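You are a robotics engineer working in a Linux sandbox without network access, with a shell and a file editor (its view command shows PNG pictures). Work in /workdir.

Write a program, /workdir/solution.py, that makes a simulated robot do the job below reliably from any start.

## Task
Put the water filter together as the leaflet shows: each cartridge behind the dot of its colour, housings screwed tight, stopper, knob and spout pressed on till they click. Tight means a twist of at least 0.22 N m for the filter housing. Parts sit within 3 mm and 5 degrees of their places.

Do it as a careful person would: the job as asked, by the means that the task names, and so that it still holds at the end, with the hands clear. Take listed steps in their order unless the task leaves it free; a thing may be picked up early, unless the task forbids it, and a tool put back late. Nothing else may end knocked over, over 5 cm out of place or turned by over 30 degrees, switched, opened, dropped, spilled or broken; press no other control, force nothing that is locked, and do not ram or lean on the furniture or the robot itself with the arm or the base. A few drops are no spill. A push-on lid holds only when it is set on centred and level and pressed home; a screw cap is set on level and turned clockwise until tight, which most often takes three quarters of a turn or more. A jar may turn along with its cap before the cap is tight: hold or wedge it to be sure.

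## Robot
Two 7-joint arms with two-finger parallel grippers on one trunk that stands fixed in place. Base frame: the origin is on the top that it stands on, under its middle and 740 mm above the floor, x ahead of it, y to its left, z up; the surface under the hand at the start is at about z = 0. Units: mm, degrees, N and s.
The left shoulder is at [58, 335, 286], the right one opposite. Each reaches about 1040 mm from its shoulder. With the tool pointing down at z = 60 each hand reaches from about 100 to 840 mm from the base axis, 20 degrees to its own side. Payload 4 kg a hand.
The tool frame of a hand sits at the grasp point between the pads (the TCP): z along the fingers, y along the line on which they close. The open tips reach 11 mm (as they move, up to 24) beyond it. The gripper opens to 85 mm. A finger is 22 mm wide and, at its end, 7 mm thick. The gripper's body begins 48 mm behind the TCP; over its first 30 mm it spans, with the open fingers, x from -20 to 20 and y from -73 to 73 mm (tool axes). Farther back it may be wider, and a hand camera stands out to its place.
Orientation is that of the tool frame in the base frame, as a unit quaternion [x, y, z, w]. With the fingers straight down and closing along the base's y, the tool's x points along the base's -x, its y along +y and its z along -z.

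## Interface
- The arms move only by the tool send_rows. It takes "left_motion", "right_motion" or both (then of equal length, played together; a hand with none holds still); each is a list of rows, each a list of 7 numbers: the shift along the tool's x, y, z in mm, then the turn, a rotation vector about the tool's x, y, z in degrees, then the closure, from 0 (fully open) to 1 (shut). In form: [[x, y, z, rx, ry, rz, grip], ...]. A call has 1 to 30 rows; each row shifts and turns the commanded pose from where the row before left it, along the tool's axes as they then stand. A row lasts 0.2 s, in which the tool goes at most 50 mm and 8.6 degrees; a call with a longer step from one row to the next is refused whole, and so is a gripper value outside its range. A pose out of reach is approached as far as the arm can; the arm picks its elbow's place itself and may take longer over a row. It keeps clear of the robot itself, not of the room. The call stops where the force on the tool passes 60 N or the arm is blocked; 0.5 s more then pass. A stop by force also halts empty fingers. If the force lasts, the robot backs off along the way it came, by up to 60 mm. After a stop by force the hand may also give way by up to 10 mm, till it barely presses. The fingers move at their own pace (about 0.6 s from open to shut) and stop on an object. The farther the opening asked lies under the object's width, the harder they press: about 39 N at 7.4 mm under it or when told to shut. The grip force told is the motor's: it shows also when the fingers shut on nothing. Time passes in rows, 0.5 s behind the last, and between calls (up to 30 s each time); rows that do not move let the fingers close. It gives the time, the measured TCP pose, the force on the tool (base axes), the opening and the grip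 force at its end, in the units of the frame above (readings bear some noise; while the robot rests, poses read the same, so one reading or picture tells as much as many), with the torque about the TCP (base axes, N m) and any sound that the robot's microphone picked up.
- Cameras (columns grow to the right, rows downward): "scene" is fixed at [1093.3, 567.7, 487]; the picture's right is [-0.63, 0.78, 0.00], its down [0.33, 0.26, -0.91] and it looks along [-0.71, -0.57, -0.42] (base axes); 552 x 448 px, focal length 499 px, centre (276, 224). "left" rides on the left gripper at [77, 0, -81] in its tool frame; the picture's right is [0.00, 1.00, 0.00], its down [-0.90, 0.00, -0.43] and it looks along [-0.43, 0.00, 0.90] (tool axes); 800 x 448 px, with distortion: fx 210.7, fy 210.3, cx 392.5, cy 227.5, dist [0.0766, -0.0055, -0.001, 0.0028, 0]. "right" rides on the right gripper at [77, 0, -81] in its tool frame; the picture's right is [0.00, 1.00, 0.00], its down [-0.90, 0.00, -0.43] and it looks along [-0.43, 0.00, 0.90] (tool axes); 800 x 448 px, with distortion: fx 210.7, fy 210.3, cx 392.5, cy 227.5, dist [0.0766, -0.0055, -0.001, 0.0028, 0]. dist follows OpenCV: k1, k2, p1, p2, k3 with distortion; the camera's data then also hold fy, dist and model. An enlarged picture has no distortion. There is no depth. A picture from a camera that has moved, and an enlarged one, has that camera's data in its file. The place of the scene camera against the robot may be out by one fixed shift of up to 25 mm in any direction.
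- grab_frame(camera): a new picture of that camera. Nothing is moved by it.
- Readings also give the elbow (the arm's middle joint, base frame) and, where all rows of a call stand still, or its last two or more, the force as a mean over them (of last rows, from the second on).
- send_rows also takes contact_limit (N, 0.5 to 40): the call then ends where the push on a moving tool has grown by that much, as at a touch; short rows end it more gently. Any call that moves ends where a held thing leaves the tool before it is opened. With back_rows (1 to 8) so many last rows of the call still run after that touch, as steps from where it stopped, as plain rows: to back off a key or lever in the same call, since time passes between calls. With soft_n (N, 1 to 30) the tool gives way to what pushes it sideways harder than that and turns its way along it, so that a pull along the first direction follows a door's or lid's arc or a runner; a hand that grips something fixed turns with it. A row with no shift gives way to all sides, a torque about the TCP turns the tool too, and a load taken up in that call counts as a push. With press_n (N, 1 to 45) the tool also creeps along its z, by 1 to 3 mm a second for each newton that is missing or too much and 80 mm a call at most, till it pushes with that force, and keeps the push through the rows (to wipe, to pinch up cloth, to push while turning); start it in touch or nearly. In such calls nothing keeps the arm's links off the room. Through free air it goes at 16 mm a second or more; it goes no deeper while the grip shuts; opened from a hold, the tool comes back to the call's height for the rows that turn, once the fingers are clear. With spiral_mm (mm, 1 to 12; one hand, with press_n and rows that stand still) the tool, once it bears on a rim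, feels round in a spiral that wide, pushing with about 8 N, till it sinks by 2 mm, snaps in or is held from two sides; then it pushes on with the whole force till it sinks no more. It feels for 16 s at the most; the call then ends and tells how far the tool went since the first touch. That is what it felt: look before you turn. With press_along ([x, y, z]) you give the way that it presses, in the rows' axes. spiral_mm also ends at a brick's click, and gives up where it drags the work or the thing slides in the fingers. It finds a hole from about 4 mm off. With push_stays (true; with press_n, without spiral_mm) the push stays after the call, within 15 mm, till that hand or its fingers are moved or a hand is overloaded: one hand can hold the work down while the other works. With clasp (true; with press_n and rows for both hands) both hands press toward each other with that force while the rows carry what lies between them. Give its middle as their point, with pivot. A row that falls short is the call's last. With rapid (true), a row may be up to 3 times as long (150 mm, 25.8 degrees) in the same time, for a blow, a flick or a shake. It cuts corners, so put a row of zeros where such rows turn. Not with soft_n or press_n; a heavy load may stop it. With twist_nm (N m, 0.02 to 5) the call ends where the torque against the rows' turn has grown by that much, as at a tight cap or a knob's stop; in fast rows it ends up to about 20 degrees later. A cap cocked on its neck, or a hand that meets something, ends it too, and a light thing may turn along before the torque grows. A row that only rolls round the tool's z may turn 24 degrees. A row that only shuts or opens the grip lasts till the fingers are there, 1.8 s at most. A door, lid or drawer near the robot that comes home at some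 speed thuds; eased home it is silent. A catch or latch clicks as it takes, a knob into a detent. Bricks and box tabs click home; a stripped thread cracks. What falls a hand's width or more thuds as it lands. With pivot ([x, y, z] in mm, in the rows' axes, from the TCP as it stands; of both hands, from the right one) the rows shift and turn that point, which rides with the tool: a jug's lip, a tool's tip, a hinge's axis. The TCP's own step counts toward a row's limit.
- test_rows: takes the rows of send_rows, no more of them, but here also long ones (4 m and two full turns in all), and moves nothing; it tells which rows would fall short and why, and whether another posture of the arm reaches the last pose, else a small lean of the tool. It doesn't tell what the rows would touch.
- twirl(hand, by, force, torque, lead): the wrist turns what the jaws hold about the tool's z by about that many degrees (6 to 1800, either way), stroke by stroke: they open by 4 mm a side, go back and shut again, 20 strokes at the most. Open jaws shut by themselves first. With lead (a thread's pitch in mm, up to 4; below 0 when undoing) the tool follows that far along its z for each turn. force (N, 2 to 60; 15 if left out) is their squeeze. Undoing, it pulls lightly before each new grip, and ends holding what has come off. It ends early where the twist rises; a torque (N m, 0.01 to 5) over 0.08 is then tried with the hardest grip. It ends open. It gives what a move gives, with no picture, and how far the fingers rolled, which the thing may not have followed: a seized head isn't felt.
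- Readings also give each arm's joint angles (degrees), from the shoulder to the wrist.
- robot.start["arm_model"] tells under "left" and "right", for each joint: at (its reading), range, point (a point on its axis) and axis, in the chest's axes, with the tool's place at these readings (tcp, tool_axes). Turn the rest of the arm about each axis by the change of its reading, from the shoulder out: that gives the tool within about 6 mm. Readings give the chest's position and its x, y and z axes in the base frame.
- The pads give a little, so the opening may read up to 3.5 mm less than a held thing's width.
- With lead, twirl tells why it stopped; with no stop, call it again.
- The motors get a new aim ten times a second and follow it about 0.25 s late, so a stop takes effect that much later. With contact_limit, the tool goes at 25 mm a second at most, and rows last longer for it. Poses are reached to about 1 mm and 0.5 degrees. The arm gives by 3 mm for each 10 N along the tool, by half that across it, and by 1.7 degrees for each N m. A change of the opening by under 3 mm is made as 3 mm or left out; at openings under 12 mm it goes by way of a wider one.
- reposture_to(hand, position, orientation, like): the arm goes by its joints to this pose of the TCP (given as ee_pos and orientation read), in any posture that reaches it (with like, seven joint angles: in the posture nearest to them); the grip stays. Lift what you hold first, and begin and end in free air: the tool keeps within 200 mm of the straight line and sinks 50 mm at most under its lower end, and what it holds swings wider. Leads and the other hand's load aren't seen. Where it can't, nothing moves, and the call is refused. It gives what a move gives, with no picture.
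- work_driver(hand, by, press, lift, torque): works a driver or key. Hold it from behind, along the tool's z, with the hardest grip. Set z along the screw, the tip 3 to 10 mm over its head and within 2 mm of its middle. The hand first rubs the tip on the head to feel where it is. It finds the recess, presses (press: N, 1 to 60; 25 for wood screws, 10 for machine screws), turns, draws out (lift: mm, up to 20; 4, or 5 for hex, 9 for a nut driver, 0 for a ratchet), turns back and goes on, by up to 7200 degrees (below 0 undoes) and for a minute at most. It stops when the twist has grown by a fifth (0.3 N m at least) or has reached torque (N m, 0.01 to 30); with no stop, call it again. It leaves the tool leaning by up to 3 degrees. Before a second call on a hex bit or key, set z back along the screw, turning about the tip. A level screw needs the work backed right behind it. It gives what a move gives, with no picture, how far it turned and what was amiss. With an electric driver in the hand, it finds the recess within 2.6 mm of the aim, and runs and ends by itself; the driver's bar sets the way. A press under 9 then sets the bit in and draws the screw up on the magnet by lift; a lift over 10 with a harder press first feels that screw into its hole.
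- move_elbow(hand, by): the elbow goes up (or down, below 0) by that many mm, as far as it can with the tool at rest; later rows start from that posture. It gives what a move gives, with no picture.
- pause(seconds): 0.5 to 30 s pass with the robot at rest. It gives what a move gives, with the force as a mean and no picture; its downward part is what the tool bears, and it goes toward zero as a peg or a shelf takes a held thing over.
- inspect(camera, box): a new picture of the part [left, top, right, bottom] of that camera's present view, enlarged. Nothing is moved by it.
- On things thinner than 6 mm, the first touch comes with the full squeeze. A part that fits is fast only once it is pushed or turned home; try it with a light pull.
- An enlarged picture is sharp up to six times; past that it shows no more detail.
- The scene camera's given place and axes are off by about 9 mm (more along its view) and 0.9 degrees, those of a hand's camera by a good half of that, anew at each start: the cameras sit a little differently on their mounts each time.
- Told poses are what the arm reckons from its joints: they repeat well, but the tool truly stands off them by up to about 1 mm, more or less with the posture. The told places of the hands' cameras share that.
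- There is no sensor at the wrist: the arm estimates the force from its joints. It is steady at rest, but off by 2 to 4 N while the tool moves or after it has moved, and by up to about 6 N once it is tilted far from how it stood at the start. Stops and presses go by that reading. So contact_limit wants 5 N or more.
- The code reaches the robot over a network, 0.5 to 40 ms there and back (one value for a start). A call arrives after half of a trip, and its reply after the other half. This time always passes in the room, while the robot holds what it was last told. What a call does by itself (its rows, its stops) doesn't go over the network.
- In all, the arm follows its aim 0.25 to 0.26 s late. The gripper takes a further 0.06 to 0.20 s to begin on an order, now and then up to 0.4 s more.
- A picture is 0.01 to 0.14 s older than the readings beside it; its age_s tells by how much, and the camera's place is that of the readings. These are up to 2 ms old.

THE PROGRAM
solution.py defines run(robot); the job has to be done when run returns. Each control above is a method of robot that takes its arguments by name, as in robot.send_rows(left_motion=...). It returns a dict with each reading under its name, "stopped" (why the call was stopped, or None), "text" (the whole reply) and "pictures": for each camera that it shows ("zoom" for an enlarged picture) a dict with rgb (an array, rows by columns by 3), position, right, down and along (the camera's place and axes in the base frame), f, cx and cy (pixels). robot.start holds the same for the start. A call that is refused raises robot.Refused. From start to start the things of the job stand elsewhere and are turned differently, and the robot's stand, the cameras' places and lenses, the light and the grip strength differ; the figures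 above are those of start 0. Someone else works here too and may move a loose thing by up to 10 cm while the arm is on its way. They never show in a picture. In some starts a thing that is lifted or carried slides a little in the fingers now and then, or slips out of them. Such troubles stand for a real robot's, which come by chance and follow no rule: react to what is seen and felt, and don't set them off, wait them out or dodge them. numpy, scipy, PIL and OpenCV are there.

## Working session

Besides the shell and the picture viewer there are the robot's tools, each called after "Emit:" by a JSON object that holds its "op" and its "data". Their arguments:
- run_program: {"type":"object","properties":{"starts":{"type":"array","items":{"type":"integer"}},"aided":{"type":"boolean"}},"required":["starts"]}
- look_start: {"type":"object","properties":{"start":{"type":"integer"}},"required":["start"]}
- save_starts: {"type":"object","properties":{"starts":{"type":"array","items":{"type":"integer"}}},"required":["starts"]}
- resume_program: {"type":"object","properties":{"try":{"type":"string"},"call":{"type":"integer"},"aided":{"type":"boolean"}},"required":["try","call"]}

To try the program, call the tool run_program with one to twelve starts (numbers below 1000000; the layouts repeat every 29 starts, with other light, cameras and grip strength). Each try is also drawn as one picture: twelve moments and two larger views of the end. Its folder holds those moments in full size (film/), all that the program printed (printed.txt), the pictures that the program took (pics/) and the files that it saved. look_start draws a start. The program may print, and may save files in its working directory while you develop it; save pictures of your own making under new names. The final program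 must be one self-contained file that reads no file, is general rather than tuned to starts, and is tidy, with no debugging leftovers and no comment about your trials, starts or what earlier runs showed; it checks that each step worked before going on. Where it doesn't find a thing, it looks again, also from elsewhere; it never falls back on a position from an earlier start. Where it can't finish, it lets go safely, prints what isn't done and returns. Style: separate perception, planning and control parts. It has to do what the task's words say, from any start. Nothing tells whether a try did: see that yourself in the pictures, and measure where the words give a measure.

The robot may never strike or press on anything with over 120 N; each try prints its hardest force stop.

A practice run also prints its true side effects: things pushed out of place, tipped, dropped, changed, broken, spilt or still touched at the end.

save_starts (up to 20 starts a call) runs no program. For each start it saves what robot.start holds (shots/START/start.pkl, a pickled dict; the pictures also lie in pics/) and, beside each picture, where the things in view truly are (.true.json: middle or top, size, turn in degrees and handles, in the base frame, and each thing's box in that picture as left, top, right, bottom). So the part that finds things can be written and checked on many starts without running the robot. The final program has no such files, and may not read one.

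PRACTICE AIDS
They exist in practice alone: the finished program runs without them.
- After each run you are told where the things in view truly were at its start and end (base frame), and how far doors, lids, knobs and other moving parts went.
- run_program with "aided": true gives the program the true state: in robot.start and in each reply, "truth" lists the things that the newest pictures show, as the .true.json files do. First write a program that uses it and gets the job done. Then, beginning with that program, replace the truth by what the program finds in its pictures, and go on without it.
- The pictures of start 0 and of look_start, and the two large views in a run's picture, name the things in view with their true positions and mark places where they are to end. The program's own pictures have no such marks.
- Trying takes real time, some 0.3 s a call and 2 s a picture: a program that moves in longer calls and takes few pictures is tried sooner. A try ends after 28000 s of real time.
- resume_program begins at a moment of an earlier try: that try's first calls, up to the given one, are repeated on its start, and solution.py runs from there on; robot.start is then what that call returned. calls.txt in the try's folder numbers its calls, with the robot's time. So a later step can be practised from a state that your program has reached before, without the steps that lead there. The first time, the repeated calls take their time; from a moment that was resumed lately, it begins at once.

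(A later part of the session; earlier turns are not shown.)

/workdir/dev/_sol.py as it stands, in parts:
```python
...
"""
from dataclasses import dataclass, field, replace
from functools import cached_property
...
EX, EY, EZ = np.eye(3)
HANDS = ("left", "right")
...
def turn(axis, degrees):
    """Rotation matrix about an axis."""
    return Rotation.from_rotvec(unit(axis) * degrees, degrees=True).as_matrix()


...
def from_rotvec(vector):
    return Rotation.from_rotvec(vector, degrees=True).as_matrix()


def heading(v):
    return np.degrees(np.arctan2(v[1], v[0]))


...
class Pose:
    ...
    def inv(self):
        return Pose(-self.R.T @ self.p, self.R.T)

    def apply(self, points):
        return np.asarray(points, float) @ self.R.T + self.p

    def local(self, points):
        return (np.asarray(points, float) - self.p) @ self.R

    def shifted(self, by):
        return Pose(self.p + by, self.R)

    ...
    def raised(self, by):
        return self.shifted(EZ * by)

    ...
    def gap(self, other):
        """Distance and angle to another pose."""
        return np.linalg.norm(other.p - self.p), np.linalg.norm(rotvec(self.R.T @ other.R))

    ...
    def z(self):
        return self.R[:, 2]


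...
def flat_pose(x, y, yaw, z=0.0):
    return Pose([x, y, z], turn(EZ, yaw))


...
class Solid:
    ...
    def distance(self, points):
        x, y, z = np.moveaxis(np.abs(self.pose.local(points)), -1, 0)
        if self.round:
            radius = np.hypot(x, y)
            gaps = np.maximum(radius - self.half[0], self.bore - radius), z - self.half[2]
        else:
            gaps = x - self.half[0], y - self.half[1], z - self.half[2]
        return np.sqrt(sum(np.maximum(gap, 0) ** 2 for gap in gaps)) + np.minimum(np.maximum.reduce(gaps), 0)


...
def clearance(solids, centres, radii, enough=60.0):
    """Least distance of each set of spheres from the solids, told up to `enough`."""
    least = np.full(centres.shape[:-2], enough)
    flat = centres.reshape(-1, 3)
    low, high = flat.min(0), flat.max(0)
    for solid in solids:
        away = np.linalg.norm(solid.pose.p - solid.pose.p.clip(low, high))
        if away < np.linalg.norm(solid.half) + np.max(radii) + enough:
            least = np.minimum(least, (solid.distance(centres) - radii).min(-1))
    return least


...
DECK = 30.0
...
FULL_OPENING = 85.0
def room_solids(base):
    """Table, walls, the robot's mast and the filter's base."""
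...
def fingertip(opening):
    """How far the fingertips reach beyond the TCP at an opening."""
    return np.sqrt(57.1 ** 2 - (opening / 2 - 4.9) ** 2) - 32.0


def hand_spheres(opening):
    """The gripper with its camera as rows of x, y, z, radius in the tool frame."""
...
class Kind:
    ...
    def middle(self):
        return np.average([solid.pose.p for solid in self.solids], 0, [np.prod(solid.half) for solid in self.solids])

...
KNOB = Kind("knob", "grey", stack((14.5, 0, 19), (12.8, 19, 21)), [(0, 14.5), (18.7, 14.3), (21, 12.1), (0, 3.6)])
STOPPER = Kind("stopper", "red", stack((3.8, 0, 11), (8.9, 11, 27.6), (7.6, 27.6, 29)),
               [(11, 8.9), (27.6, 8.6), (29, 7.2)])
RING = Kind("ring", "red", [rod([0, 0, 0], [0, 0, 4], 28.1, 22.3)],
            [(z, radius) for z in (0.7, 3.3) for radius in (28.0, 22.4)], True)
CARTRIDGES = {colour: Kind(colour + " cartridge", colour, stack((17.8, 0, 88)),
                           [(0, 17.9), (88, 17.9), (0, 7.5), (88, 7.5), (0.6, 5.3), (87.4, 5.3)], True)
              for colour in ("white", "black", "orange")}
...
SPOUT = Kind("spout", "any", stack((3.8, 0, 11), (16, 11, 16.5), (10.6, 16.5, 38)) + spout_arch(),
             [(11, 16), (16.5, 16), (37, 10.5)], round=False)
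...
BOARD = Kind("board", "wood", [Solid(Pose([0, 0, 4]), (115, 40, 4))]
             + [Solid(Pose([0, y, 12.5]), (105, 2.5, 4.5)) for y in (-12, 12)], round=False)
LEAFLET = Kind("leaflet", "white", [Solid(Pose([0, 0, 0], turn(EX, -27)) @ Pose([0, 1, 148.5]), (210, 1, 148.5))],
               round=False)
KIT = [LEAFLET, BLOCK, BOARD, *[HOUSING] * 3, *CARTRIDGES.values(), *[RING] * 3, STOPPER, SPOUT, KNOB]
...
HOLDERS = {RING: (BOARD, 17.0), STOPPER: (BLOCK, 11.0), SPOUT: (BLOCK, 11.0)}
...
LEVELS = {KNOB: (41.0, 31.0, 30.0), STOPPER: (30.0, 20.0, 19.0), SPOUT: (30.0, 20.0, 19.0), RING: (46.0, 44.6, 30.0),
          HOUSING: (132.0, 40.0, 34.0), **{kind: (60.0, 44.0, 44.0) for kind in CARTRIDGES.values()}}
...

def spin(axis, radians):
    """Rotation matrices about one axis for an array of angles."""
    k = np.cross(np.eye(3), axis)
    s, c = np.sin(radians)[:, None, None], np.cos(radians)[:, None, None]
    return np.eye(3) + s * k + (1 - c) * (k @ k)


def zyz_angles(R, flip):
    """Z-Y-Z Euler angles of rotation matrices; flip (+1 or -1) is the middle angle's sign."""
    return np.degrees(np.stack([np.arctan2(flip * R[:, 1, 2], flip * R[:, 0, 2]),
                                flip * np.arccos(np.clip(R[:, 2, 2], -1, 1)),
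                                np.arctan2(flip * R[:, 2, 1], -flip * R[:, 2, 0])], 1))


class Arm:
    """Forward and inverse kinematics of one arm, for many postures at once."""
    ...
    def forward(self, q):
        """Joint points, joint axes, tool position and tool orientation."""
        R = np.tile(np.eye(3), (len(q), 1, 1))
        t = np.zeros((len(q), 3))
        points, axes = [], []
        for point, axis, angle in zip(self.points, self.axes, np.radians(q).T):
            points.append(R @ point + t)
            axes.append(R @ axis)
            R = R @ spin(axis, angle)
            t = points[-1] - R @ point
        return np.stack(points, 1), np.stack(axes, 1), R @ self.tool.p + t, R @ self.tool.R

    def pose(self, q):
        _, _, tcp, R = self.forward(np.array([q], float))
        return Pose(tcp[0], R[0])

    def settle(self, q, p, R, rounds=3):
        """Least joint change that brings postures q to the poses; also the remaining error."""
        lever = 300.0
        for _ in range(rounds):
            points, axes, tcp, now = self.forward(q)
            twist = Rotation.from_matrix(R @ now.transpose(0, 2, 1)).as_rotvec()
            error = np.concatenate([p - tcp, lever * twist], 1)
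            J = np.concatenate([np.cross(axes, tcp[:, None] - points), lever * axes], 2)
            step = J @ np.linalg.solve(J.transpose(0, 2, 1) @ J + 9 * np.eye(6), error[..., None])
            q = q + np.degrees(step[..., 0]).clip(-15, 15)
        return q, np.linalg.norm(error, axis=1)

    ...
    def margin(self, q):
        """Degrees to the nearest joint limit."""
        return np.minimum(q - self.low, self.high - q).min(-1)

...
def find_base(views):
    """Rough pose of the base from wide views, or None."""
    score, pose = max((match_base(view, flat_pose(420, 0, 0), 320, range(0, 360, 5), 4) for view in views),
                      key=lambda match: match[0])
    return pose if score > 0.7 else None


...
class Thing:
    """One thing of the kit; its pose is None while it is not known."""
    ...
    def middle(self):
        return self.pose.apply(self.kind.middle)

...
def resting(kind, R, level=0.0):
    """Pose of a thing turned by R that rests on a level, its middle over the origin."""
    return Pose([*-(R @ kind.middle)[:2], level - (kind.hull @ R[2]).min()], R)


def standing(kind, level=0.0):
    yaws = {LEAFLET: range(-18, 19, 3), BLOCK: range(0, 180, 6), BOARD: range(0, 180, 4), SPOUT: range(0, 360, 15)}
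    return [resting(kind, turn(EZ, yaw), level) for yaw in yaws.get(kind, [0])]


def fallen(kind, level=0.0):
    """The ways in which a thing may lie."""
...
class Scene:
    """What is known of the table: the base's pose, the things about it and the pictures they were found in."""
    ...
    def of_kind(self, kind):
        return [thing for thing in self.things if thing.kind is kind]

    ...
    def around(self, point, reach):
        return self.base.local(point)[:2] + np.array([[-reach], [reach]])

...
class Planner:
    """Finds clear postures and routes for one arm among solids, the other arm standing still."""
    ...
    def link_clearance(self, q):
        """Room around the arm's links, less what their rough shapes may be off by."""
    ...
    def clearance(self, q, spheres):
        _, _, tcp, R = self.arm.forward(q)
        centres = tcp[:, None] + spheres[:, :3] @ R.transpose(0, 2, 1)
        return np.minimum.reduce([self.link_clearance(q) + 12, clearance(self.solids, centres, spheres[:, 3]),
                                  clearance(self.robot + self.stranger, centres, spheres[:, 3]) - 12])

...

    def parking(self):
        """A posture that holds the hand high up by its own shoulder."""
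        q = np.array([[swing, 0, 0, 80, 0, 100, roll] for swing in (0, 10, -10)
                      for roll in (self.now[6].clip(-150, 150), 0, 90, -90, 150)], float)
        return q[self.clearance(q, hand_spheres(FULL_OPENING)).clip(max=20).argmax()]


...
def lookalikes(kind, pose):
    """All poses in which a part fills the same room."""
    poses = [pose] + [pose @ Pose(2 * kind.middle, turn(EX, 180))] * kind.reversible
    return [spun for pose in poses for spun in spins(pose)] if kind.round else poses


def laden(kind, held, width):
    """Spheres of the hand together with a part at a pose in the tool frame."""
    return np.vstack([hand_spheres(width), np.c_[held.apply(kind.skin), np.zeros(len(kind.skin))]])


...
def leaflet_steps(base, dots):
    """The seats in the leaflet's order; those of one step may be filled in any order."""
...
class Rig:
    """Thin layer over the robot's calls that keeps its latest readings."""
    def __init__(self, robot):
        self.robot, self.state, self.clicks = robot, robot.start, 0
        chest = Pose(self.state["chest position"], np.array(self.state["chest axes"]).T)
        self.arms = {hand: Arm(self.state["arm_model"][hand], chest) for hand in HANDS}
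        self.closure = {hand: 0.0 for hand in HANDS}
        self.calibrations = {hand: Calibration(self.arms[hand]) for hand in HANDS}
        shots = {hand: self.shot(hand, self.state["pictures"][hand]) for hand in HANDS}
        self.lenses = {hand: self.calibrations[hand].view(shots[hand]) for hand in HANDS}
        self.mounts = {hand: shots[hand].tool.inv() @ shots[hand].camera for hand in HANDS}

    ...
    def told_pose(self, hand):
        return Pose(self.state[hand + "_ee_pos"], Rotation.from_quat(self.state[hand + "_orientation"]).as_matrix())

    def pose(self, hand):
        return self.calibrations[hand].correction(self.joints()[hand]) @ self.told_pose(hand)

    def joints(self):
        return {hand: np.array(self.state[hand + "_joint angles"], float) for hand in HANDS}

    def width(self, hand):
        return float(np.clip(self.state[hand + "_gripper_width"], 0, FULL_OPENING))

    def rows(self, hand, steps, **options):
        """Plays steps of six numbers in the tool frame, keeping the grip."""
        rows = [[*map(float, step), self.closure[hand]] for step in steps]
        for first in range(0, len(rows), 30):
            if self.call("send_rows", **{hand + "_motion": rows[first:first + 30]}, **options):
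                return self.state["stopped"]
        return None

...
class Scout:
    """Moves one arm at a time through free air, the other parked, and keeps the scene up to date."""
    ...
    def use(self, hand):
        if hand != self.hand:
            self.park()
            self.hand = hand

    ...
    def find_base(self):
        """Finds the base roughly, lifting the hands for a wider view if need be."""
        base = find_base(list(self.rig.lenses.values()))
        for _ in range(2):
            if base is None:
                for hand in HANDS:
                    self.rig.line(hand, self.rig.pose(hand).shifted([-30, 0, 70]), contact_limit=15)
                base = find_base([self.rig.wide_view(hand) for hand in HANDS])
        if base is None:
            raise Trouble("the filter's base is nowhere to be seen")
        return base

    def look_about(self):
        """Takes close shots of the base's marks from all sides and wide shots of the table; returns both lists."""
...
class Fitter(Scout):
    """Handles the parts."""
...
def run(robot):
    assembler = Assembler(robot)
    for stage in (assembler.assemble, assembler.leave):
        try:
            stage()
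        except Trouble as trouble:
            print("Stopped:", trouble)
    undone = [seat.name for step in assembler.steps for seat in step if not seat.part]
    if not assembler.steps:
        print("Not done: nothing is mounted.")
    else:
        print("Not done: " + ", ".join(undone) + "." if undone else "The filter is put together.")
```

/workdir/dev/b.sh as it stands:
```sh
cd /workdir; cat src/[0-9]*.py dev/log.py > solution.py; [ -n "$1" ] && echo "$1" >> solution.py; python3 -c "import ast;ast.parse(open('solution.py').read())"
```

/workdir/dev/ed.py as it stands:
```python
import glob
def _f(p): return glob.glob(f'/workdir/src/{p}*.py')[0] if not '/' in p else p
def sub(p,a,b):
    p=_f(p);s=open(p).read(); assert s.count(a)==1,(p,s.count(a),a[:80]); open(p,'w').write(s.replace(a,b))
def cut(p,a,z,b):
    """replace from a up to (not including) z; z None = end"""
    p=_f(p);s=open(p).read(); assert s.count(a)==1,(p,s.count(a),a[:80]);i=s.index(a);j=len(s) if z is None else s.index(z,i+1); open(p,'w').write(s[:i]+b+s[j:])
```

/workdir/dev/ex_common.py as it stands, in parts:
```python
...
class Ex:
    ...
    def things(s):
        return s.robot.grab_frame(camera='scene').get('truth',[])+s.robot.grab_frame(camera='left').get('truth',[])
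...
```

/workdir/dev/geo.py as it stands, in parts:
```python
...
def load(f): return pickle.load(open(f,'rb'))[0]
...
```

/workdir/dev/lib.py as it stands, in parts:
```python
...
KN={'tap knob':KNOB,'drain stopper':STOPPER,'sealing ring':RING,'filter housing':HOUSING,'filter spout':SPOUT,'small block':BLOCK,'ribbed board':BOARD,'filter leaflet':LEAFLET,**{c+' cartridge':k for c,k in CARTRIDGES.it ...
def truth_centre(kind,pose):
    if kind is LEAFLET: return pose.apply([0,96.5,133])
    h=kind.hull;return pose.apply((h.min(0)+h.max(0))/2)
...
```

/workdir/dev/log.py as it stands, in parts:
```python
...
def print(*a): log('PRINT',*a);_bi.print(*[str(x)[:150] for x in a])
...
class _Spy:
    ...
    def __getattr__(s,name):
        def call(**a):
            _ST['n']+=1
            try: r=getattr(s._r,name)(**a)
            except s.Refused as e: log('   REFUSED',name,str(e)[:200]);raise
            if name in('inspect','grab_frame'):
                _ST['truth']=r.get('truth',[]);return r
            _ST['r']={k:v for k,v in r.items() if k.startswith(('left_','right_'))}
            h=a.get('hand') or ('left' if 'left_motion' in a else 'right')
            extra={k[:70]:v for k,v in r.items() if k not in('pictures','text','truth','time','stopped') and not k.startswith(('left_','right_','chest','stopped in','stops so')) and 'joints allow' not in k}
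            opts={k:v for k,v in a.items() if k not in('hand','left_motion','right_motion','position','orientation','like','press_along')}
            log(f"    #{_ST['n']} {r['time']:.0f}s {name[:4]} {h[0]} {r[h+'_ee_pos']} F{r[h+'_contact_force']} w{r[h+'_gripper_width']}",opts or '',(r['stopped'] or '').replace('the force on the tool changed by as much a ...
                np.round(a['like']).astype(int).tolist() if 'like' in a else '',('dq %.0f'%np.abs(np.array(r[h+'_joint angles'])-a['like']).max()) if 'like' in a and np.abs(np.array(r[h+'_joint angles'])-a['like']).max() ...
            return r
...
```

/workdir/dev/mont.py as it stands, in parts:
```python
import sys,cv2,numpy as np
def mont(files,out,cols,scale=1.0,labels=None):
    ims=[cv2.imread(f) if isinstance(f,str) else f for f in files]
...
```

View /workdir/dev/o/m.png

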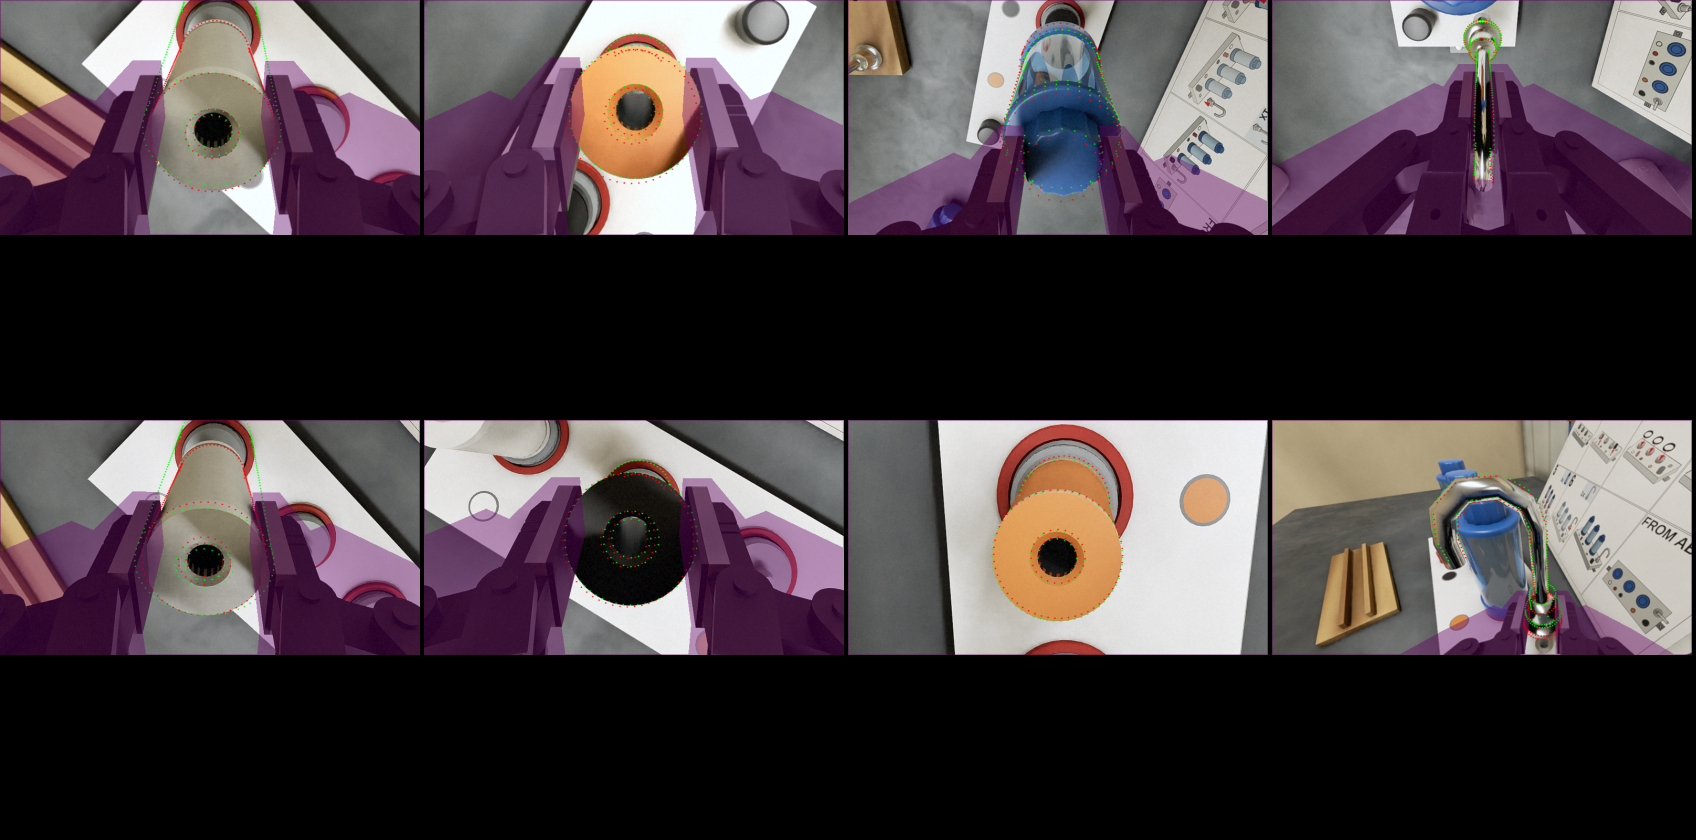

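```bash
cd /workdir && cat dev/t14.py dev/t15.py; cat dev/layouts.py; ls shots/0 shots/0/pics; python3 -c "
import json;d=json.load(open('shots/0/pics/000_scene.true.json'));print(str(d)[:700])"
```

```text
import sys;sys.path.insert(0,'dev')
from lib import *
import sol
_ls=sol.least_squares
def ls(f,x0,**k):
    r=_ls(f,x0,**k);print('robust',r.cost,r.nfev,r.status,r.x)
    r2=_ls(f,x0);print('plain',r2.cost,r2.nfev,r2.status,r2.x)
    r=_ls(f,r2.x,**k);print('robust2',r.cost,r.nfev,r.status,r.x)
    return r
sol.least_squares=ls
d=sys.argv[1]
vs=[loadv(f'{d}/cal{i}') for i in range(1,len(glob.glob(d+'/cal*.pkl'))+1)]
S=[(v,m,p) for v in vs for m,p in v.d['marks']]
B,off=adjust(S,Pose(*vs[0].d['base']))
for v in vs:
    print(v.hand,[np.round((v.project(B.apply(m),v.told@off[v.hand])-p)*v.pixel_size(B.apply(m)),1).tolist() for m,p in v.d['marks']])
ims=[]
for v in vs[:4]:
    im=bgr(v.rgb)
    for m,r in MARKS:
        for q in v.project(B.apply(circle(r,20)+[*m,DECK]),v.told@off[v.hand]): cv2.circle(im,(int(q[0]),int(q[1])),1,(0,255,0),-1)
    ims.append(im)
mont(ims,'dev/o/m.png',2,.7)
import sys;sys.path.insert(0,'dev')
from lib import *
d=sys.argv[1];B=flat_pose(*map(float,sys.argv[2:5]))
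vs=[loadv(f'{d}/cal{i}') for i in range(1,len(glob.glob(d+'/cal*.pkl'))+1)]
for v in vs:
    S=sight_marks(v,Pose(*v.d['base']),True)
    if len(S)<4: print(v.hand,len(S));continue
    f=lambda x:np.concatenate([(v.project(B.apply(m),v.told@Pose(x[:3],from_rotvec(x[3:])))-p)*v.pixel_size(B.apply(m)) for _,m,p in S])
    r=least_squares(f,np.zeros(6));print(v.hand,len(S),r.x,'rms %.2f'%r.fun.std(),v.centre,v.focal,'told',v.told.p)
import json,glob,pickle,numpy as np,cv2
from PIL import Image
def things(s):
    out={}
    for c in ['scene','left','right']:
        for t in json.load(open(f'shots/{s}/pics/000_{c}.true.json'))['things']:
            out[(t['name'],tuple(t['centre']))]=t
    return list(out.values())
if __name__=='__main__':
  for s in range(29):
    st=pickle.load(open(f'shots/{s}/start.pkl','rb'))
    print('==',s,'scene',st['pictures']['scene']['position'],st['pictures']['scene']['f'],'L',st['left_ee_pos'],'R',st['right_ee_pos'],'chest',st['chest position'])
    for t in sorted(things(s),key=lambda t:t['name']):
        print('   ',t['name'],t['centre'],t['size'],t['yaw'],t['tilt'],t['foot_top_z'], {k:v for k,v in t.items() if k not in('name','centre','size','yaw','tilt','foot_top_z','box')} or '')
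shots/0:
pics
start.pkl

shots/0/pics:
000_left.json
000_left.png
000_left.true.json
000_right.json
000_right.png
000_right.true.json
000_scene.json
000_scene.png
000_scene.true.json
{'time_s': 0.0, 'things': [{'name': 'sealing ring', 'centre': [753.0, 117.0, 19.0], 'size': [56.0, 56.0, 4.0], 'yaw': -175.0, 'tilt': 0, 'foot_top_z': [17.0, 21.0], 'box': [166, 338, 207, 366]}, {'name': 'white cartridge', 'centre': [722.0, -59.0, 44.0], 'size': [36.0, 34.0, 88.0], 'yaw': -173.0, 'tilt': 0, 'foot_top_z': [0.0, 88.0], 'box': [112, 255, 142, 313]}, {'name': 'sealing ring', 'centre': [676.0, 110.0, 19.0], 'size': [56.0, 56.0, 4.0], 'yaw': -175.0, 'tilt': 0, 'foot_top_z': [17.0, 21.0], 'box': [203, 312, 240, 336]}, {'name': 'black cartridge', 'centre': [598.0, -168.0, 44.0], 'size': [36.0, 34.0, 88.0], 'yaw': 3.0, 'tilt': 0, 'foot_top_z': [0.0, 88.0], 'box': [134, 213, 159, 263]
```

```bash
cd /workdir && sh dev/b.sh "
def run(robot):
    rig=Rig(robot)
    for i,q in enumerate([[0,0,0,80,0,100,140],[0,0,0,80,0,10,140],[0,0,0,80,0,10,0],[60,0,0,80,0,10,0],[60,0,0,80,0,-40,0]]):
        rig.swing('left',np.array(q,float))
        if i: cv2.imwrite(f'up{i}.png',rig.wide_shot('left').picture['rgb'][...,::-1]);_bi.print(rig.pose('left').p,rig.pose('left').z)
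"
```

```text
(no output)
```

Emit:
{"op": "run_program", "data": {"starts": [58]}}

```text
start 58: the program ran to its end; ended at 22 s after 9 calls; force stops 0; side effects: none; picture: runs/018_start58/film.png
truly, at the start (base frame, mm): sealing ring middle [753.0, 117.0, 19.0], turned -175.0 degrees; white cartridge middle [722.0, -59.0, 44.0], turned -173.0 degrees; sealing ring middle [676.0, 110.0, 19.0], turned -175.0 degrees; black cartridge middle [598.0, -168.0, 44.0], turned 3.0 degrees; sealing ring middle [598.0, 102.0, 19.0], turned -175.0 degrees; orange cartridge middle [831.0, -52.0, 44.0], turned 169.0 degrees; filter housing middle [281.0, 85.0, 62.0], turned -175.0 degrees; filter housing middle [278.0, -100.0, 62.0], turned 168.0 degrees; filter housing middle [136.0, 45.0, 27.0], turned -14.0 degrees; filter spout middle [404.0, 158.0, 73.0], turned -165.0 degrees; drain stopper middle [489.0, 180.0, 25.0], turned -165.0 degrees; tap knob middle [463.0, 73.0, 11.0], turned -66.0 degrees; filter leaflet middle [473.0, -309.0, 133.0], turned -180.0 degrees; small block middle [455.0, 171.0, 11.0], turned -165.0 degrees; ribbed board middle [676.0, 110.0, 9.0], turned -175.0 degrees
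truly, at the end (base frame, mm): sealing ring middle [753.0, 117.0, 19.0], turned -175.0 degrees; white cartridge middle [722.0, -59.0, 44.0], turned -173.0 degrees; sealing ring middle [676.0, 110.0, 19.0], turned -175.0 degrees; black cartridge middle [598.0, -168.0, 44.0], turned 3.0 degrees; sealing ring middle [598.0, 102.0, 19.0], turned -175.0 degrees; orange cartridge middle [831.0, -52.0, 44.0], turned 169.0 degrees; filter housing middle [281.0, 85.0, 62.0], turned -175.0 degrees; filter housing middle [278.0, -100.0, 62.0], turned 168.0 degrees; filter housing middle [136.0, 45.0, 27.0], turned -14.0 degrees; filter spout middle [404.0, 158.0, 73.0], turned -165.0 degrees; drain stopper middle [489.0, 180.0, 25.0], turned -165.0 degrees; tap knob middle [463.0, 73.0, 11.0], turned -66.0 degrees; filter leaflet middle [473.0, -309.0, 133.0], turned -180.0 degrees; small block middle [455.0, 171.0, 11.0], turned -165.0 degrees; ribbed board middle [676.0, 110.0, 9.0], turned -175.0 degrees
[678.8 328.3 762.1] [ 1.  0. -0.]
[678.8 327.8 761.6] [ 1. -0.  0.]
[ 367. -208.  761.] [ 0.5 -0.9  0. ]
[ 312.7 -110.7  998.3] [ 0.3 -0.6  0.8]
```

```bash
cd /workdir && python3 -c "
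import sys;sys.path.insert(0,'dev')
from mont import mont;import cv2
mont([cv2.imread(f'runs/018_start58/up{i}.png') for i in (1,2,3,4)],'dev/o/m.png',2,.55)"
```

```text
(no output)
```

View /workdir/dev/o/m.png

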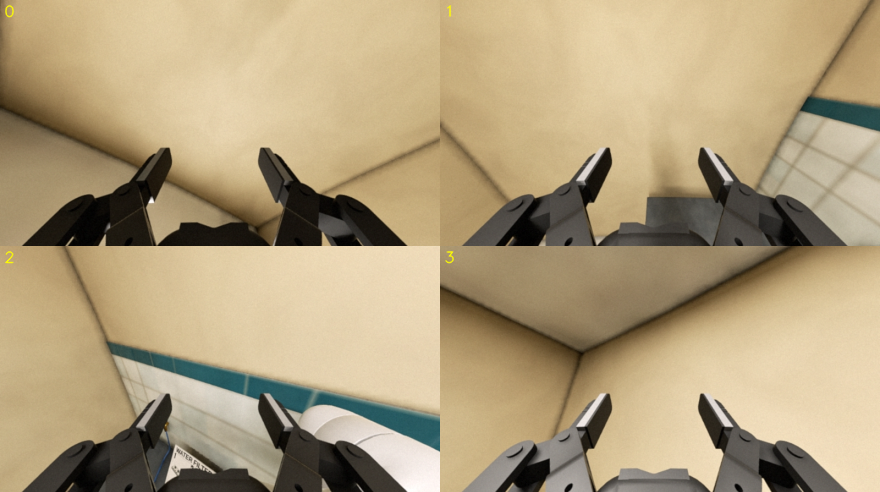

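```bash
cd /workdir && cat > dev/mock.py <<'EOF'
"""kinematic stand-in: python3 dev/mock.py <trouble level> <seed...>   (layout = seed % 29)"""
import os;os.environ['OMP_NUM_THREADS']=os.environ['OPENBLAS_NUM_THREADS']='1'
import sys,time,traceback;sys.path.insert(0,'/workdir/dev')
from lib import *
import sol,layouts
cv2.setNumThreads(1)
VERB=os.environ.get('V')
class Refused(Exception): pass
def base_of(L,st):
    f=f'dev/o/base{L}.pkl'
    if not os.path.exists(f):
        r=type('R',(),dict(start=st))();b=find_base(list(Rig(r).lenses.values()));pickle.dump((b.p,b.R),open(f,'wb'))
    b=Pose(*pickle.load(open(f,'rb')));yaw=round(heading(b.R[:,0])/45)*45
    c=min([(500,-35),(450,-35),(550,-35),(378,117),(335,100),(335,0),(335,-100)],key=lambda c:np.hypot(*(b.p[:2]-c)))
    return flat_pose(*(c if np.hypot(*(b.p[:2]-c))<22 else b.p[:2]),yaw)
class Mock:
    Refused=Refused
    def __init__(s,seed,level):
        L=seed%29;s.rng=np.random.default_rng(seed);s.level=level;s.start=st=pickle.load(open(f'shots/{L}/start.pkl','rb'));s.base=base_of(L,st);s.notes=[]
        chest=Pose(st['chest position'],np.array(st['chest axes']).T);s.arms={h:Arm(st['arm_model'][h],chest) for h in HANDS}
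        s.q={h:np.array(st[h+'_joint angles']) for h in HANDS};s.w={h:85. for h in HANDS};s.held=None;s.T=[];s.t=0;s.n=0;s.left=dict(move=level,slip=level);s.seats=sum(leaflet_steps(s.base,list(CARTRIDGES)),[])
        for t in sorted(layouts.things(L),key=lambda t:t['tilt']>20):
            k=KN[t['name']];c=np.array(t['centre'])
            if t['tilt']<20 or k is LEAFLET:
                P=Pose(np.zeros(3),turn(EZ,t['yaw']));P=P.shifted(c-truth_centre(k,P));P.p[2]=HOLDERS[k][1] if k in HOLDERS and t['foot_top_z'][0]>5 else 0;s.T.append(Thing(k,P))
            else: s.T.append(x:=Thing(k));s.scatter(x,c,3,fallen(k)[:-1] if k is not SPOUT else fallen(k)[::6]+fallen(k)[1::6],False)
        for k in dict.fromkeys(KIT):
            for _ in range(KIT.count(k)-sum(t.kind is k for t in s.T)):
                s.T.append(x:=Thing(k));s.notes.append('invented '+k.name)
                if k is BOARD: R=[t.pose for t in s.T if t.kind is RING];x.pose=Pose(np.mean([r.p for r in R],0)*[1,1,0],R[0].R)
                else: s.scatter(x,s.base.apply([-250,-100,0]),200,standing(k),False)
    def solids(s,without=None): return [x for t in s.T if t.pose and t is not without and not (s.held and t is s.held[1]) for x in t.solids]
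    def scatter(s,t,c,reach,rests,deck=True):
        for i in range(3000):
            a,r=s.rng.random(2);P=Pose(c*[1,1,0]+turn(EZ,360*a)[0]*(reach+i/25)*r**.5)@rests[s.rng.integers(len(rests))];l=s.base.local(P.apply(t.kind.middle))
            if deck and abs(l[0])<150 and abs(l[1])<55: P=P.raised(DECK)
            pts=P.apply(t.kind.skin if t.kind in LEVELS else t.kind.hull)
            if clearance(room_solids(s.base)[1:]+s.solids(t),pts,0.)>-.6 and -300<l[1]<170 and np.linalg.norm(P.p[:2])>100: t.pose=P;return
    def tool(s,h): return s.arms[h].pose(s.q[h])
    def reply(s,stopped=None,**k):
        s.n+=1;r=dict(stopped=stopped,**k)
        for h in HANDS: T=s.tool(h);r.update({h+'_ee_pos':T.p,h+'_orientation':Rotation.from_matrix(T.R).as_quat(),h+'_joint angles':s.q[h].copy(),h+'_gripper_width':s.w[h],h+'_contact_force':np.zeros(3)})
        if s.held: s.held[1].pose=s.tool(s.held[0])@s.held[2]
        return r
    def check(s,h,Q,what):
        P=Planner(s.arms,s.q,h,room_solids(s.base)+s.solids());sp=hand_spheres(s.w[h]);_,_,p,R=s.arms[h].forward(Q)
        if s.held and what=='swing': sp=laden(s.held[1].kind,s.held[2],s.w[h])
        a=clearance(P.solids,p[:,None]+sp[:,:3]@R.transpose(0,2,1),sp[:,3]).min();b=P.link_clearance(Q).min()+10
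        if a<(3 if what=='swing' else -1.5) or b<0: s.notes.append(f'HIT#{s.n} {what} hand {a:.0f} link {b:.0f}')
    def reposture_to(s,hand,position,orientation,like):
        Q=np.linspace(s.q[hand],like,25);s.check(hand,Q,'swing');s.t+=np.abs(Q[-1]-Q[0]).max()/25+1
        if s.held and s.left['slip'] and s.rng.random()<.07:
            s.left['slip']-=1;_,t,H=s.held;s.held=None;s.w[hand]=0;at=s.arms[hand].pose(Q[s.rng.integers(25)]).p
            s.scatter(t,at,70,fallen(t.kind) or standing(t.kind));s.notes.append(f'slip {t.kind.name} {s.base.local(t.middle).round()}')
        s.q[hand]=np.array(like)
        if not s.held and s.left['move'] and s.ready and s.rng.random()<.08:
            C=[t for t in s.T if t.kind in LEVELS and t.kind not in HOLDERS and not s.seat(t)]
            if C: s.left['move']-=1;t=min(C,key=lambda t:np.linalg.norm(t.middle-s.tool(hand).p));s.scatter(t,t.middle,100,[resting(t.kind,t.pose.R)],False);s.notes.append(f'move {t.kind.name} {s.base.local(t.middle).round()}')
        return s.reply()
    ready=False
    def seat(s,t,P=None):
        P=P or t.pose
        return next((x for x in s.seats if x.kind is t.kind and np.hypot(*(P.apply(t.kind.middle)-x.home.apply(t.kind.middle))[:2])<(3 if t.kind is not SPOUT else 99) and abs(P.z[2])>.99 and np.hypot(*(P.p-x.home.p)[:2])<3),None)
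    def blocked(s,h,T,down):
        if s.held:
            t=s.held[1];P=T@s.held[2];x=s.seat(t,P)
            if t.mounted: return not down
            return down and P.apply(t.kind.hull)[:,2].min()<(x.loose.p[2]-.7 if x else -.3)
        tip=T.apply(EZ*fingertip(s.w[h]))
        return down and any(t.kind is RING and np.hypot(*(tip-t.middle)[:2])<30 and tip[2]<t.middle[2]-2 or s.w[h]<3 and s.seat(t) and np.hypot(*(tip-t.middle)[:2])<5 and tip[2]<t.pose.apply(t.kind.hull)[:,2].max() for t in s.T)
    def send_rows(s,left_motion=None,right_motion=None,**o):
        h='left' if left_motion else 'right';rows=np.array(left_motion or right_motion);assert len(rows)<=30 and np.linalg.norm(rows[:,:3],axis=1).max()<=50
        T=s.tool(h);Q=[s.q[h]];s.t+=.5+.25*len(rows);w=85*(1-rows[-1,6]);stopped=None
        if 'press_n' in o:
            for t in s.T:
                x=s.seat(t)
                if x and t.kind in(KNOB,STOPPER,SPOUT) and not t.mounted and np.hypot(*(T.p-t.pose.p)[:2])<5 and o['press_n']>20: t.mounted=True;return s.reply(heard='snap')
            return s.reply()
        for r in rows:
            N=T@Pose(r[:3],from_rotvec(r[3:6]))
            if r[:3].any() and 'contact_limit' in o and s.blocked(h,N,N.p[2]<T.p[2]): stopped='the force on the tool changed by as much as was asked';break
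            q,e=s.arms[h].settle(Q[-1][None],N.p,N.R,6)
            if e[0]>2 or s.arms[h].margin(q[0])<0: stopped='out of reach';s.notes.append(f'REACH#{s.n}');break
            T=N;Q.append(q[0])
        s.q[h]=Q[-1]
        if rows[:,:6].any(): s.check(h,np.array(Q),'rows')
        if s.held and s.held[0]==h:
            if w>s.w[h]+1: s.release(h);s.w[h]=w
        else:
            for t in s.T:
                if t.kind in LEVELS and w<s.w[h]-3:
                    y=np.arange(-s.w[h]/2,s.w[h]/2,.25);m=(clearance(t.solids,T.apply([[[x,v,z] for x in(-8,0,8) for z in(fingertip(s.w[h]/2)-1,14,5)] for v in y]),0.)<0)
                    if m.any() and np.ptp(y[m])>w: w=np.ptp(y[m]);s.held=(h,t,T.inv()@t.pose);break
            s.w[h]=w
        return s.reply(stopped)
    def release(s,h):
        t=s.held[1];t.pose=s.tool(h)@s.held[2];s.held=None;x=s.seat(t)
        if x: t.pose=t.pose.raised(x.home.p[2]-t.pose.apply(t.kind.hull)[:,2].min())
        if x and t.kind is SPOUT and t.pose.gap(x.home)[1]>5 and t.mounted: s.notes.append('spout askew')
    def twirl(s,hand,**k):
        s.held[1].mounted=True;s.release(hand);s.w[hand]+=8;s.t+=40;return s.reply('the twist at the wrist rose to the torque asked for')
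def near(kind,true,prior):
    P=min(lookalikes(kind,true),key=lambda P:P.gap(prior)[1]) if kind in LEVELS else true
    return P@flat_pose(0,0,heading(P.R.T@prior.R[:,0])) if kind.round else P
def trial(seed,level):
    M=Mock(seed,level);sol.print=lambda *a:M.notes.append(' '.join(map(str,a))[:110])
    def match(kind,p,reach): return next((t for t in M.T if t.kind is kind and np.linalg.norm(t.middle-p)<reach),None)
    def find(s,kind,views,area,least=0):
        for x in s.of_kind(kind):
            for t in M.T:
                l=s.base.local(t.middle)[:2]
                if not x.pose and t.kind is kind and (area[0]<l).all() and (l<area[1]).all() and not any(o.pose and np.linalg.norm(o.middle-t.middle)<8 for o in s.of_kind(kind)): x.pose=t.pose;x.quality=.7
        return all(x.pose for x in s.of_kind(kind))
    def review(s,views,without=None):
        moved=False
        for x in s.things:
            if x.pose and x is not without and not x.mounted and any(np.hypot(*(v.p-x.middle)[:2])<200 for v in views) and not match(x.kind,x.middle,6):
                b=x.pose;x.pose=None;find(s,x.kind,views,s.around(b.p,119));moved|=x.pose is not None;x.pose=x.pose or b
        return moved
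    def study(s,thing,views=()):
        t=match(thing.kind,thing.middle,10)
        if t: thing.pose=near(t.kind,t.pose,thing.pose).shifted(M.rng.normal(0,.25,3));return 1
    def calibrate(s):
        s.scene.base=M.base
        for h in HANDS:
            s.use(h);n=len(s.look_about()[0])
            if n<6: M.notes.append(f'views {h} {n}')
        M.ready=True;return []
    Scene.find=find;Scene.review=review;Scene.is_bare=lambda *a:True;Scout.study=study;Scout.calibrate=calibrate;Scout.find_base=lambda s:M.base
    Scout.sits_home=lambda s,thing,seat,*a:bool(match(thing.kind,seat.home.apply(thing.kind.middle),3.5));Fitter.study_hold=lambda s,*a,**k:None
    Rig.wide_shot=Rig.close_shot=Rig.wide_view=lambda s,h,*a:M.tool(h);sol.read_dots=lambda *a:list(CARTRIDGES)
    t=time.process_time()
    try: sol.run(M)
    except Exception: M.notes.append('CRASH '+traceback.format_exc()[-700:])
    ok=M.notes[-1].startswith('The filter is put')
    N=[n for i,n in enumerate(M.notes) if n not in M.notes[:i] and not n.startswith(('The filter is put','Not done','Stopped: gave'))]
    print(seed,'OK' if ok else 'FAIL',f'{M.t:.0f}s n{M.n} cpu{time.process_time()-t:.0f}','; '.join(N)[:900],flush=True);return M
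if __name__=='__main__':
    for seed in sys.argv[2:]: trial(int(seed),int(sys.argv[1]))
EOF
PYTHONPATH=dev python3 - <<'EOF'
from ed import *
cut('31','    def parking(self):',None,'''    def parking(self):
        """A posture that holds the hand high over its own shoulder, out of the other arm's way."""
        q = np.array([[swing, -25, 0, 50, 0, 105, roll] for swing in (0, 10, -10)
                      for roll in (self.now[6].clip(-150, 150), 0, 90, -90, 150)], float)
        return q[self.clearance(q, hand_spheres(FULL_OPENING)).clip(max=20).argmax()]
''')
EOF
(python3 dev/mock.py 0 $(seq 0 2 28) > dev/o/a.txt 2>&1 &  python3 dev/mock.py 0 $(seq 1 2 28) > dev/o/b.txt 2>&1; wait); sort -n dev/o/a.txt dev/o/b.txt | cut -c1-420
```

```text
Still running in the background as job /tmp/bash_jobs.1000/f172af62f889 (pid 4184).
```

```bash
cd /workdir && sort -n dev/o/a.txt dev/o/b.txt | cut -c1-420; uptime
```

```text
                     ~~~~~~~~~~~~~~~~~~~~~~~^^
                     ~~~~~~~~~~~~~~~~~~~~~~~^^
                     ~~~~~~~~~~~~~~~~~~~~~~~^^
                     ~~~~~~~~~~~~~~~~~~~~~~~^^
                     ~~~~~~~~~~~~~~~~~~~~~~~^^
                     ~~~~~~~~~~~~~~~~~~~~~~~^^
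        self.tool, laden(hold.thing.kind, hold.pose, hold.grip.width), [EZ], 0)
        self.tool, laden(hold.thing.kind, hold.pose, hold.grip.width), [EZ], 0)
        self.tool, laden(hold.thing.kind, hold.pose, hold.grip.width), [EZ], 0)
        self.tool, laden(hold.thing.kind, hold.pose, hold.grip.width), [EZ], 0)
        self.tool, laden(hold.thing.kind, hold.pose, hold.grip.width), [EZ], 0)
        self.tool, laden(hold.thing.kind, hold.pose, hold.grip.width), [EZ], 0)
    if len(free) and room[1:free[0] + 1].min() > min(room[0], 1.5) - 0.5:
    if len(free) and room[1:free[0] + 1].min() > min(room[0], 1.5) - 0.5:
    if len(free) and room[1:free[0] + 1].min() > min(room[0], 1.5) - 0.5:
    if len(free) and room[1:free[0] + 1].min() > min(room[0], 1.5) - 0.5:
    if len(free) and room[1:free[0] + 1].min() > min(room[0], 1.5) - 0.5:
    if len(free) and room[1:free[0] + 1].min() > min(room[0], 1.5) - 0.5:
    return umr_minimum(a, axis, None, out, keepdims, initial, where)
    return umr_minimum(a, axis, None, out, keepdims, initial, where)
    return umr_minimum(a, axis, None, out, keepdims, initial, where)
    return umr_minimum(a, axis, None, out, keepdims, initial, where)
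    return umr_minimum(a, axis, None, out, keepdims, initial, where)
    return umr_minimum(a, axis, None, out, keepdims, initial, where)
    self.put_away()
    self.put_away()
    self.put_away()
    self.put_away()
    self.put_away()
    self.put_away()
    way = self.planner(without=hold.thing).way_out(
    way = self.planner(without=hold.thing).way_out(
    way = self.planner(without=hold.thing).way_out(
    way = self.planner(without=hold.thing).way_out(
    way = self.planner(without=hold.thing).way_out(
    way = self.planner(without=hold.thing).way_out(
    ~~~~~~~~~~~~~^^
    ~~~~~~~~~~~~~^^
    ~~~~~~~~~~~~~^^
    ~~~~~~~~~~~~~^^
    ~~~~~~~~~~~~~^^
    ~~~~~~~~~~~~~^^
  File "/workdir/dev/_sol.py", line 1131, in way_out
  File "/workdir/dev/_sol.py", line 1131, in way_out
  File "/workdir/dev/_sol.py", line 1131, in way_out
  File "/workdir/dev/_sol.py", line 1131, in way_out
  File "/workdir/dev/_sol.py", line 1131, in way_out
  File "/workdir/dev/_sol.py", line 1131, in way_out
  File "/workdir/dev/_sol.py", line 1863, in put_away
  File "/workdir/dev/_sol.py", line 1863, in put_away
  File "/workdir/dev/_sol.py", line 1863, in put_away
  File "/workdir/dev/_sol.py", line 1863, in put_away
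  File "/workdir/dev/_sol.py", line 1863, in put_away
  File "/workdir/dev/_sol.py", line 1863, in put_away
0 FAIL 415s n236 cpu34 black cartridge: no way to take the black cartridge
ValueError: zero-size array to reduction operation minimum which has no identity
ValueError: zero-size array to reduction operation minimum which has no identity
ValueError: zero-size array to reduction operation minimum which has no identity
ValueError: zero-size array to reduction operation minimum which has no identity
ValueError: zero-size array to reduction operation minimum which has no identity
ValueError: zero-size array to reduction operation minimum which has no identity
1 OK 675s n329 cpu35 invented board
2 FAIL 560s n295 cpu41 housing behind the orange dot: no clear way for the right arm; CRASH le
3 OK 687s n355 cpu34 
4 FAIL 672s n350 cpu97 HIT#0 swing hand 26 link -4; housing behind the orange dot: no clear way for the right arm
5 OK 749s n381 cpu44 
6 FAIL 574s n299 cpu46 housing behind the orange dot: no way to take the housing
7 OK 674s n333 cpu36 
8 OK 700s n357 cpu49 
9 FAIL 559s n299 cpu50 housing behind the orange dot: no way to take the housing
10 FAIL 604s n320 cpu47 housing behind the orange dot: no clear way for the left arm; CRASH le
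11 FAIL 1110s n717 cpu147 
12 FAIL 643s n314 cpu48 HIT#0 swing hand 29 link -2; spout: no way to take the spout
13 OK 765s n385 cpu38 
14 OK 701s n356 cpu44 housing behind the orange dot: no clear way for the right arm
15 FAIL 625s n325 cpu57 invented board; housing behind the orange dot: no clear way for the left arm; CRASH le
16 OK 711s n353 cpu45 HIT#0 swing hand 27 link -2
17 OK 646s n332 cpu38 
18 FAIL 588s n305 cpu43 invented board; housing behind the black dot: no clear way for the right arm; CRASH le
19 FAIL 562s n297 cpu43 housing behind the orange dot: no clear way for the left arm; CRASH le
20 OK 696s n354 cpu43 
21 FAIL 653s n343 cpu48 housing behind the orange dot: no clear way for the left arm; CRASH le
 01:32:05 up  2:36,  0 users,  load average: 2.04, 1.78, 1.15
```

```bash
cd /workdir && PYTHONPATH=dev python3 - <<'EOF'
from ed import *
cut('12','def spin(','def zyz_angles','''# The cross product of a and b is `a @ CROSS @ b` for each of the three layers.
CROSS = np.cross(np.eye(3)[:, None], np.eye(3)).transpose(2, 0, 1)


def spin(axis, radians):
    """Rotation matrices about unit axes for an array of angles."""
    k = np.einsum("ijk,...j->...ik", CROSS, axis)
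    s, c = np.sin(radians)[..., None, None], np.cos(radians)[..., None, None]
    return np.eye(3) + s * k + (1 - c) * (k @ k)


''')
cut('12',"        R = np.tile(np.eye(3), (len(q), 1, 1))","    def pose(",'''        R = spin(self.axes, np.radians(q))
        for joint in range(1, 7):
            R[:, joint] = R[:, joint - 1] @ R[:, joint]
        links = np.diff(self.points, axis=0, append=[self.tool.p])
        links, axes = (np.einsum("njab,jb->nja", R, vectors) for vectors in (links, self.axes))
        ends = self.points[0] + links.cumsum(1)
        return ends - links, axes, ends[:, 6], R[:, 6] @ self.tool.R

''')
sub('12',"            twist = Rotation.from_matrix(R @ now.transpose(0, 2, 1)).as_rotvec()\n","            twist = Rotation.from_matrix(R @ now.transpose(0, 2, 1), assume_valid=True).as_rotvec()\n")
sub('00',"        x, y, z = np.moveaxis(np.abs(self.pose.local(points)), -1, 0)\n","        local = np.abs(self.pose.local(points))\n        x, y, z = local[..., 0], local[..., 1], local[..., 2]\n")
cut('00',"    flat = centres.reshape(-1, 3)","    return least",'''    flat = centres.reshape(-1, 3)
    middles = np.array([solid.pose.p for solid in solids]).reshape(-1, 3)
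    away = np.linalg.norm(middles - middles.clip(flat.min(0), flat.max(0)), axis=1) - np.max(radii)
    for solid, gap in zip(solids, away):
        if gap < math.hypot(*solid.half) + enough:
            least = np.minimum(least, (solid.distance(centres) - radii).min(-1))
''')
sub('00',"from dataclasses import","import math\nfrom dataclasses import")
EOF
python3 -c "import scipy;print(scipy.__version__)"
python3 - <<'EOF'
from scipy.spatial.transform import Rotation
import numpy as np,timeit
R=Rotation.random(20).as_matrix()
print(timeit.timeit(lambda:Rotation.from_matrix(R).as_rotvec(),number=1000))
a=np.random.rand(20,7,3);print(timeit.timeit(lambda:np.cross(a,a),number=1000))
EOF
```

```text
1.16.1
0.04310994400111667
0.02207471299880126
```

```bash
cd /workdir && sed -i 's/, assume_valid=True//' src/12_kin.py && sh dev/mm.sh 0 3 0 2 4 6 9 11 12
```

```text
0 FAIL 328s n200 cpu22 black cartridge: no way to take the black cartridge
2 OK 819s n437 cpu71 housing behind the orange dot: no clear way for the right arm; Could not put it there: no way to set the housing down there
3 OK 600s n318 cpu24 
4 FAIL 587s n318 cpu68 housing behind the orange dot: no clear way for the right arm
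6 FAIL 474s n265 cpu33 housing behind the orange dot: no way to take the housing
9 FAIL 475s n265 cpu39 housing behind the orange dot: no way to take the housing
11 FAIL 1026s n683 cpu122 
12 FAIL 551s n279 cpu35 spout: no way to take the spout
```

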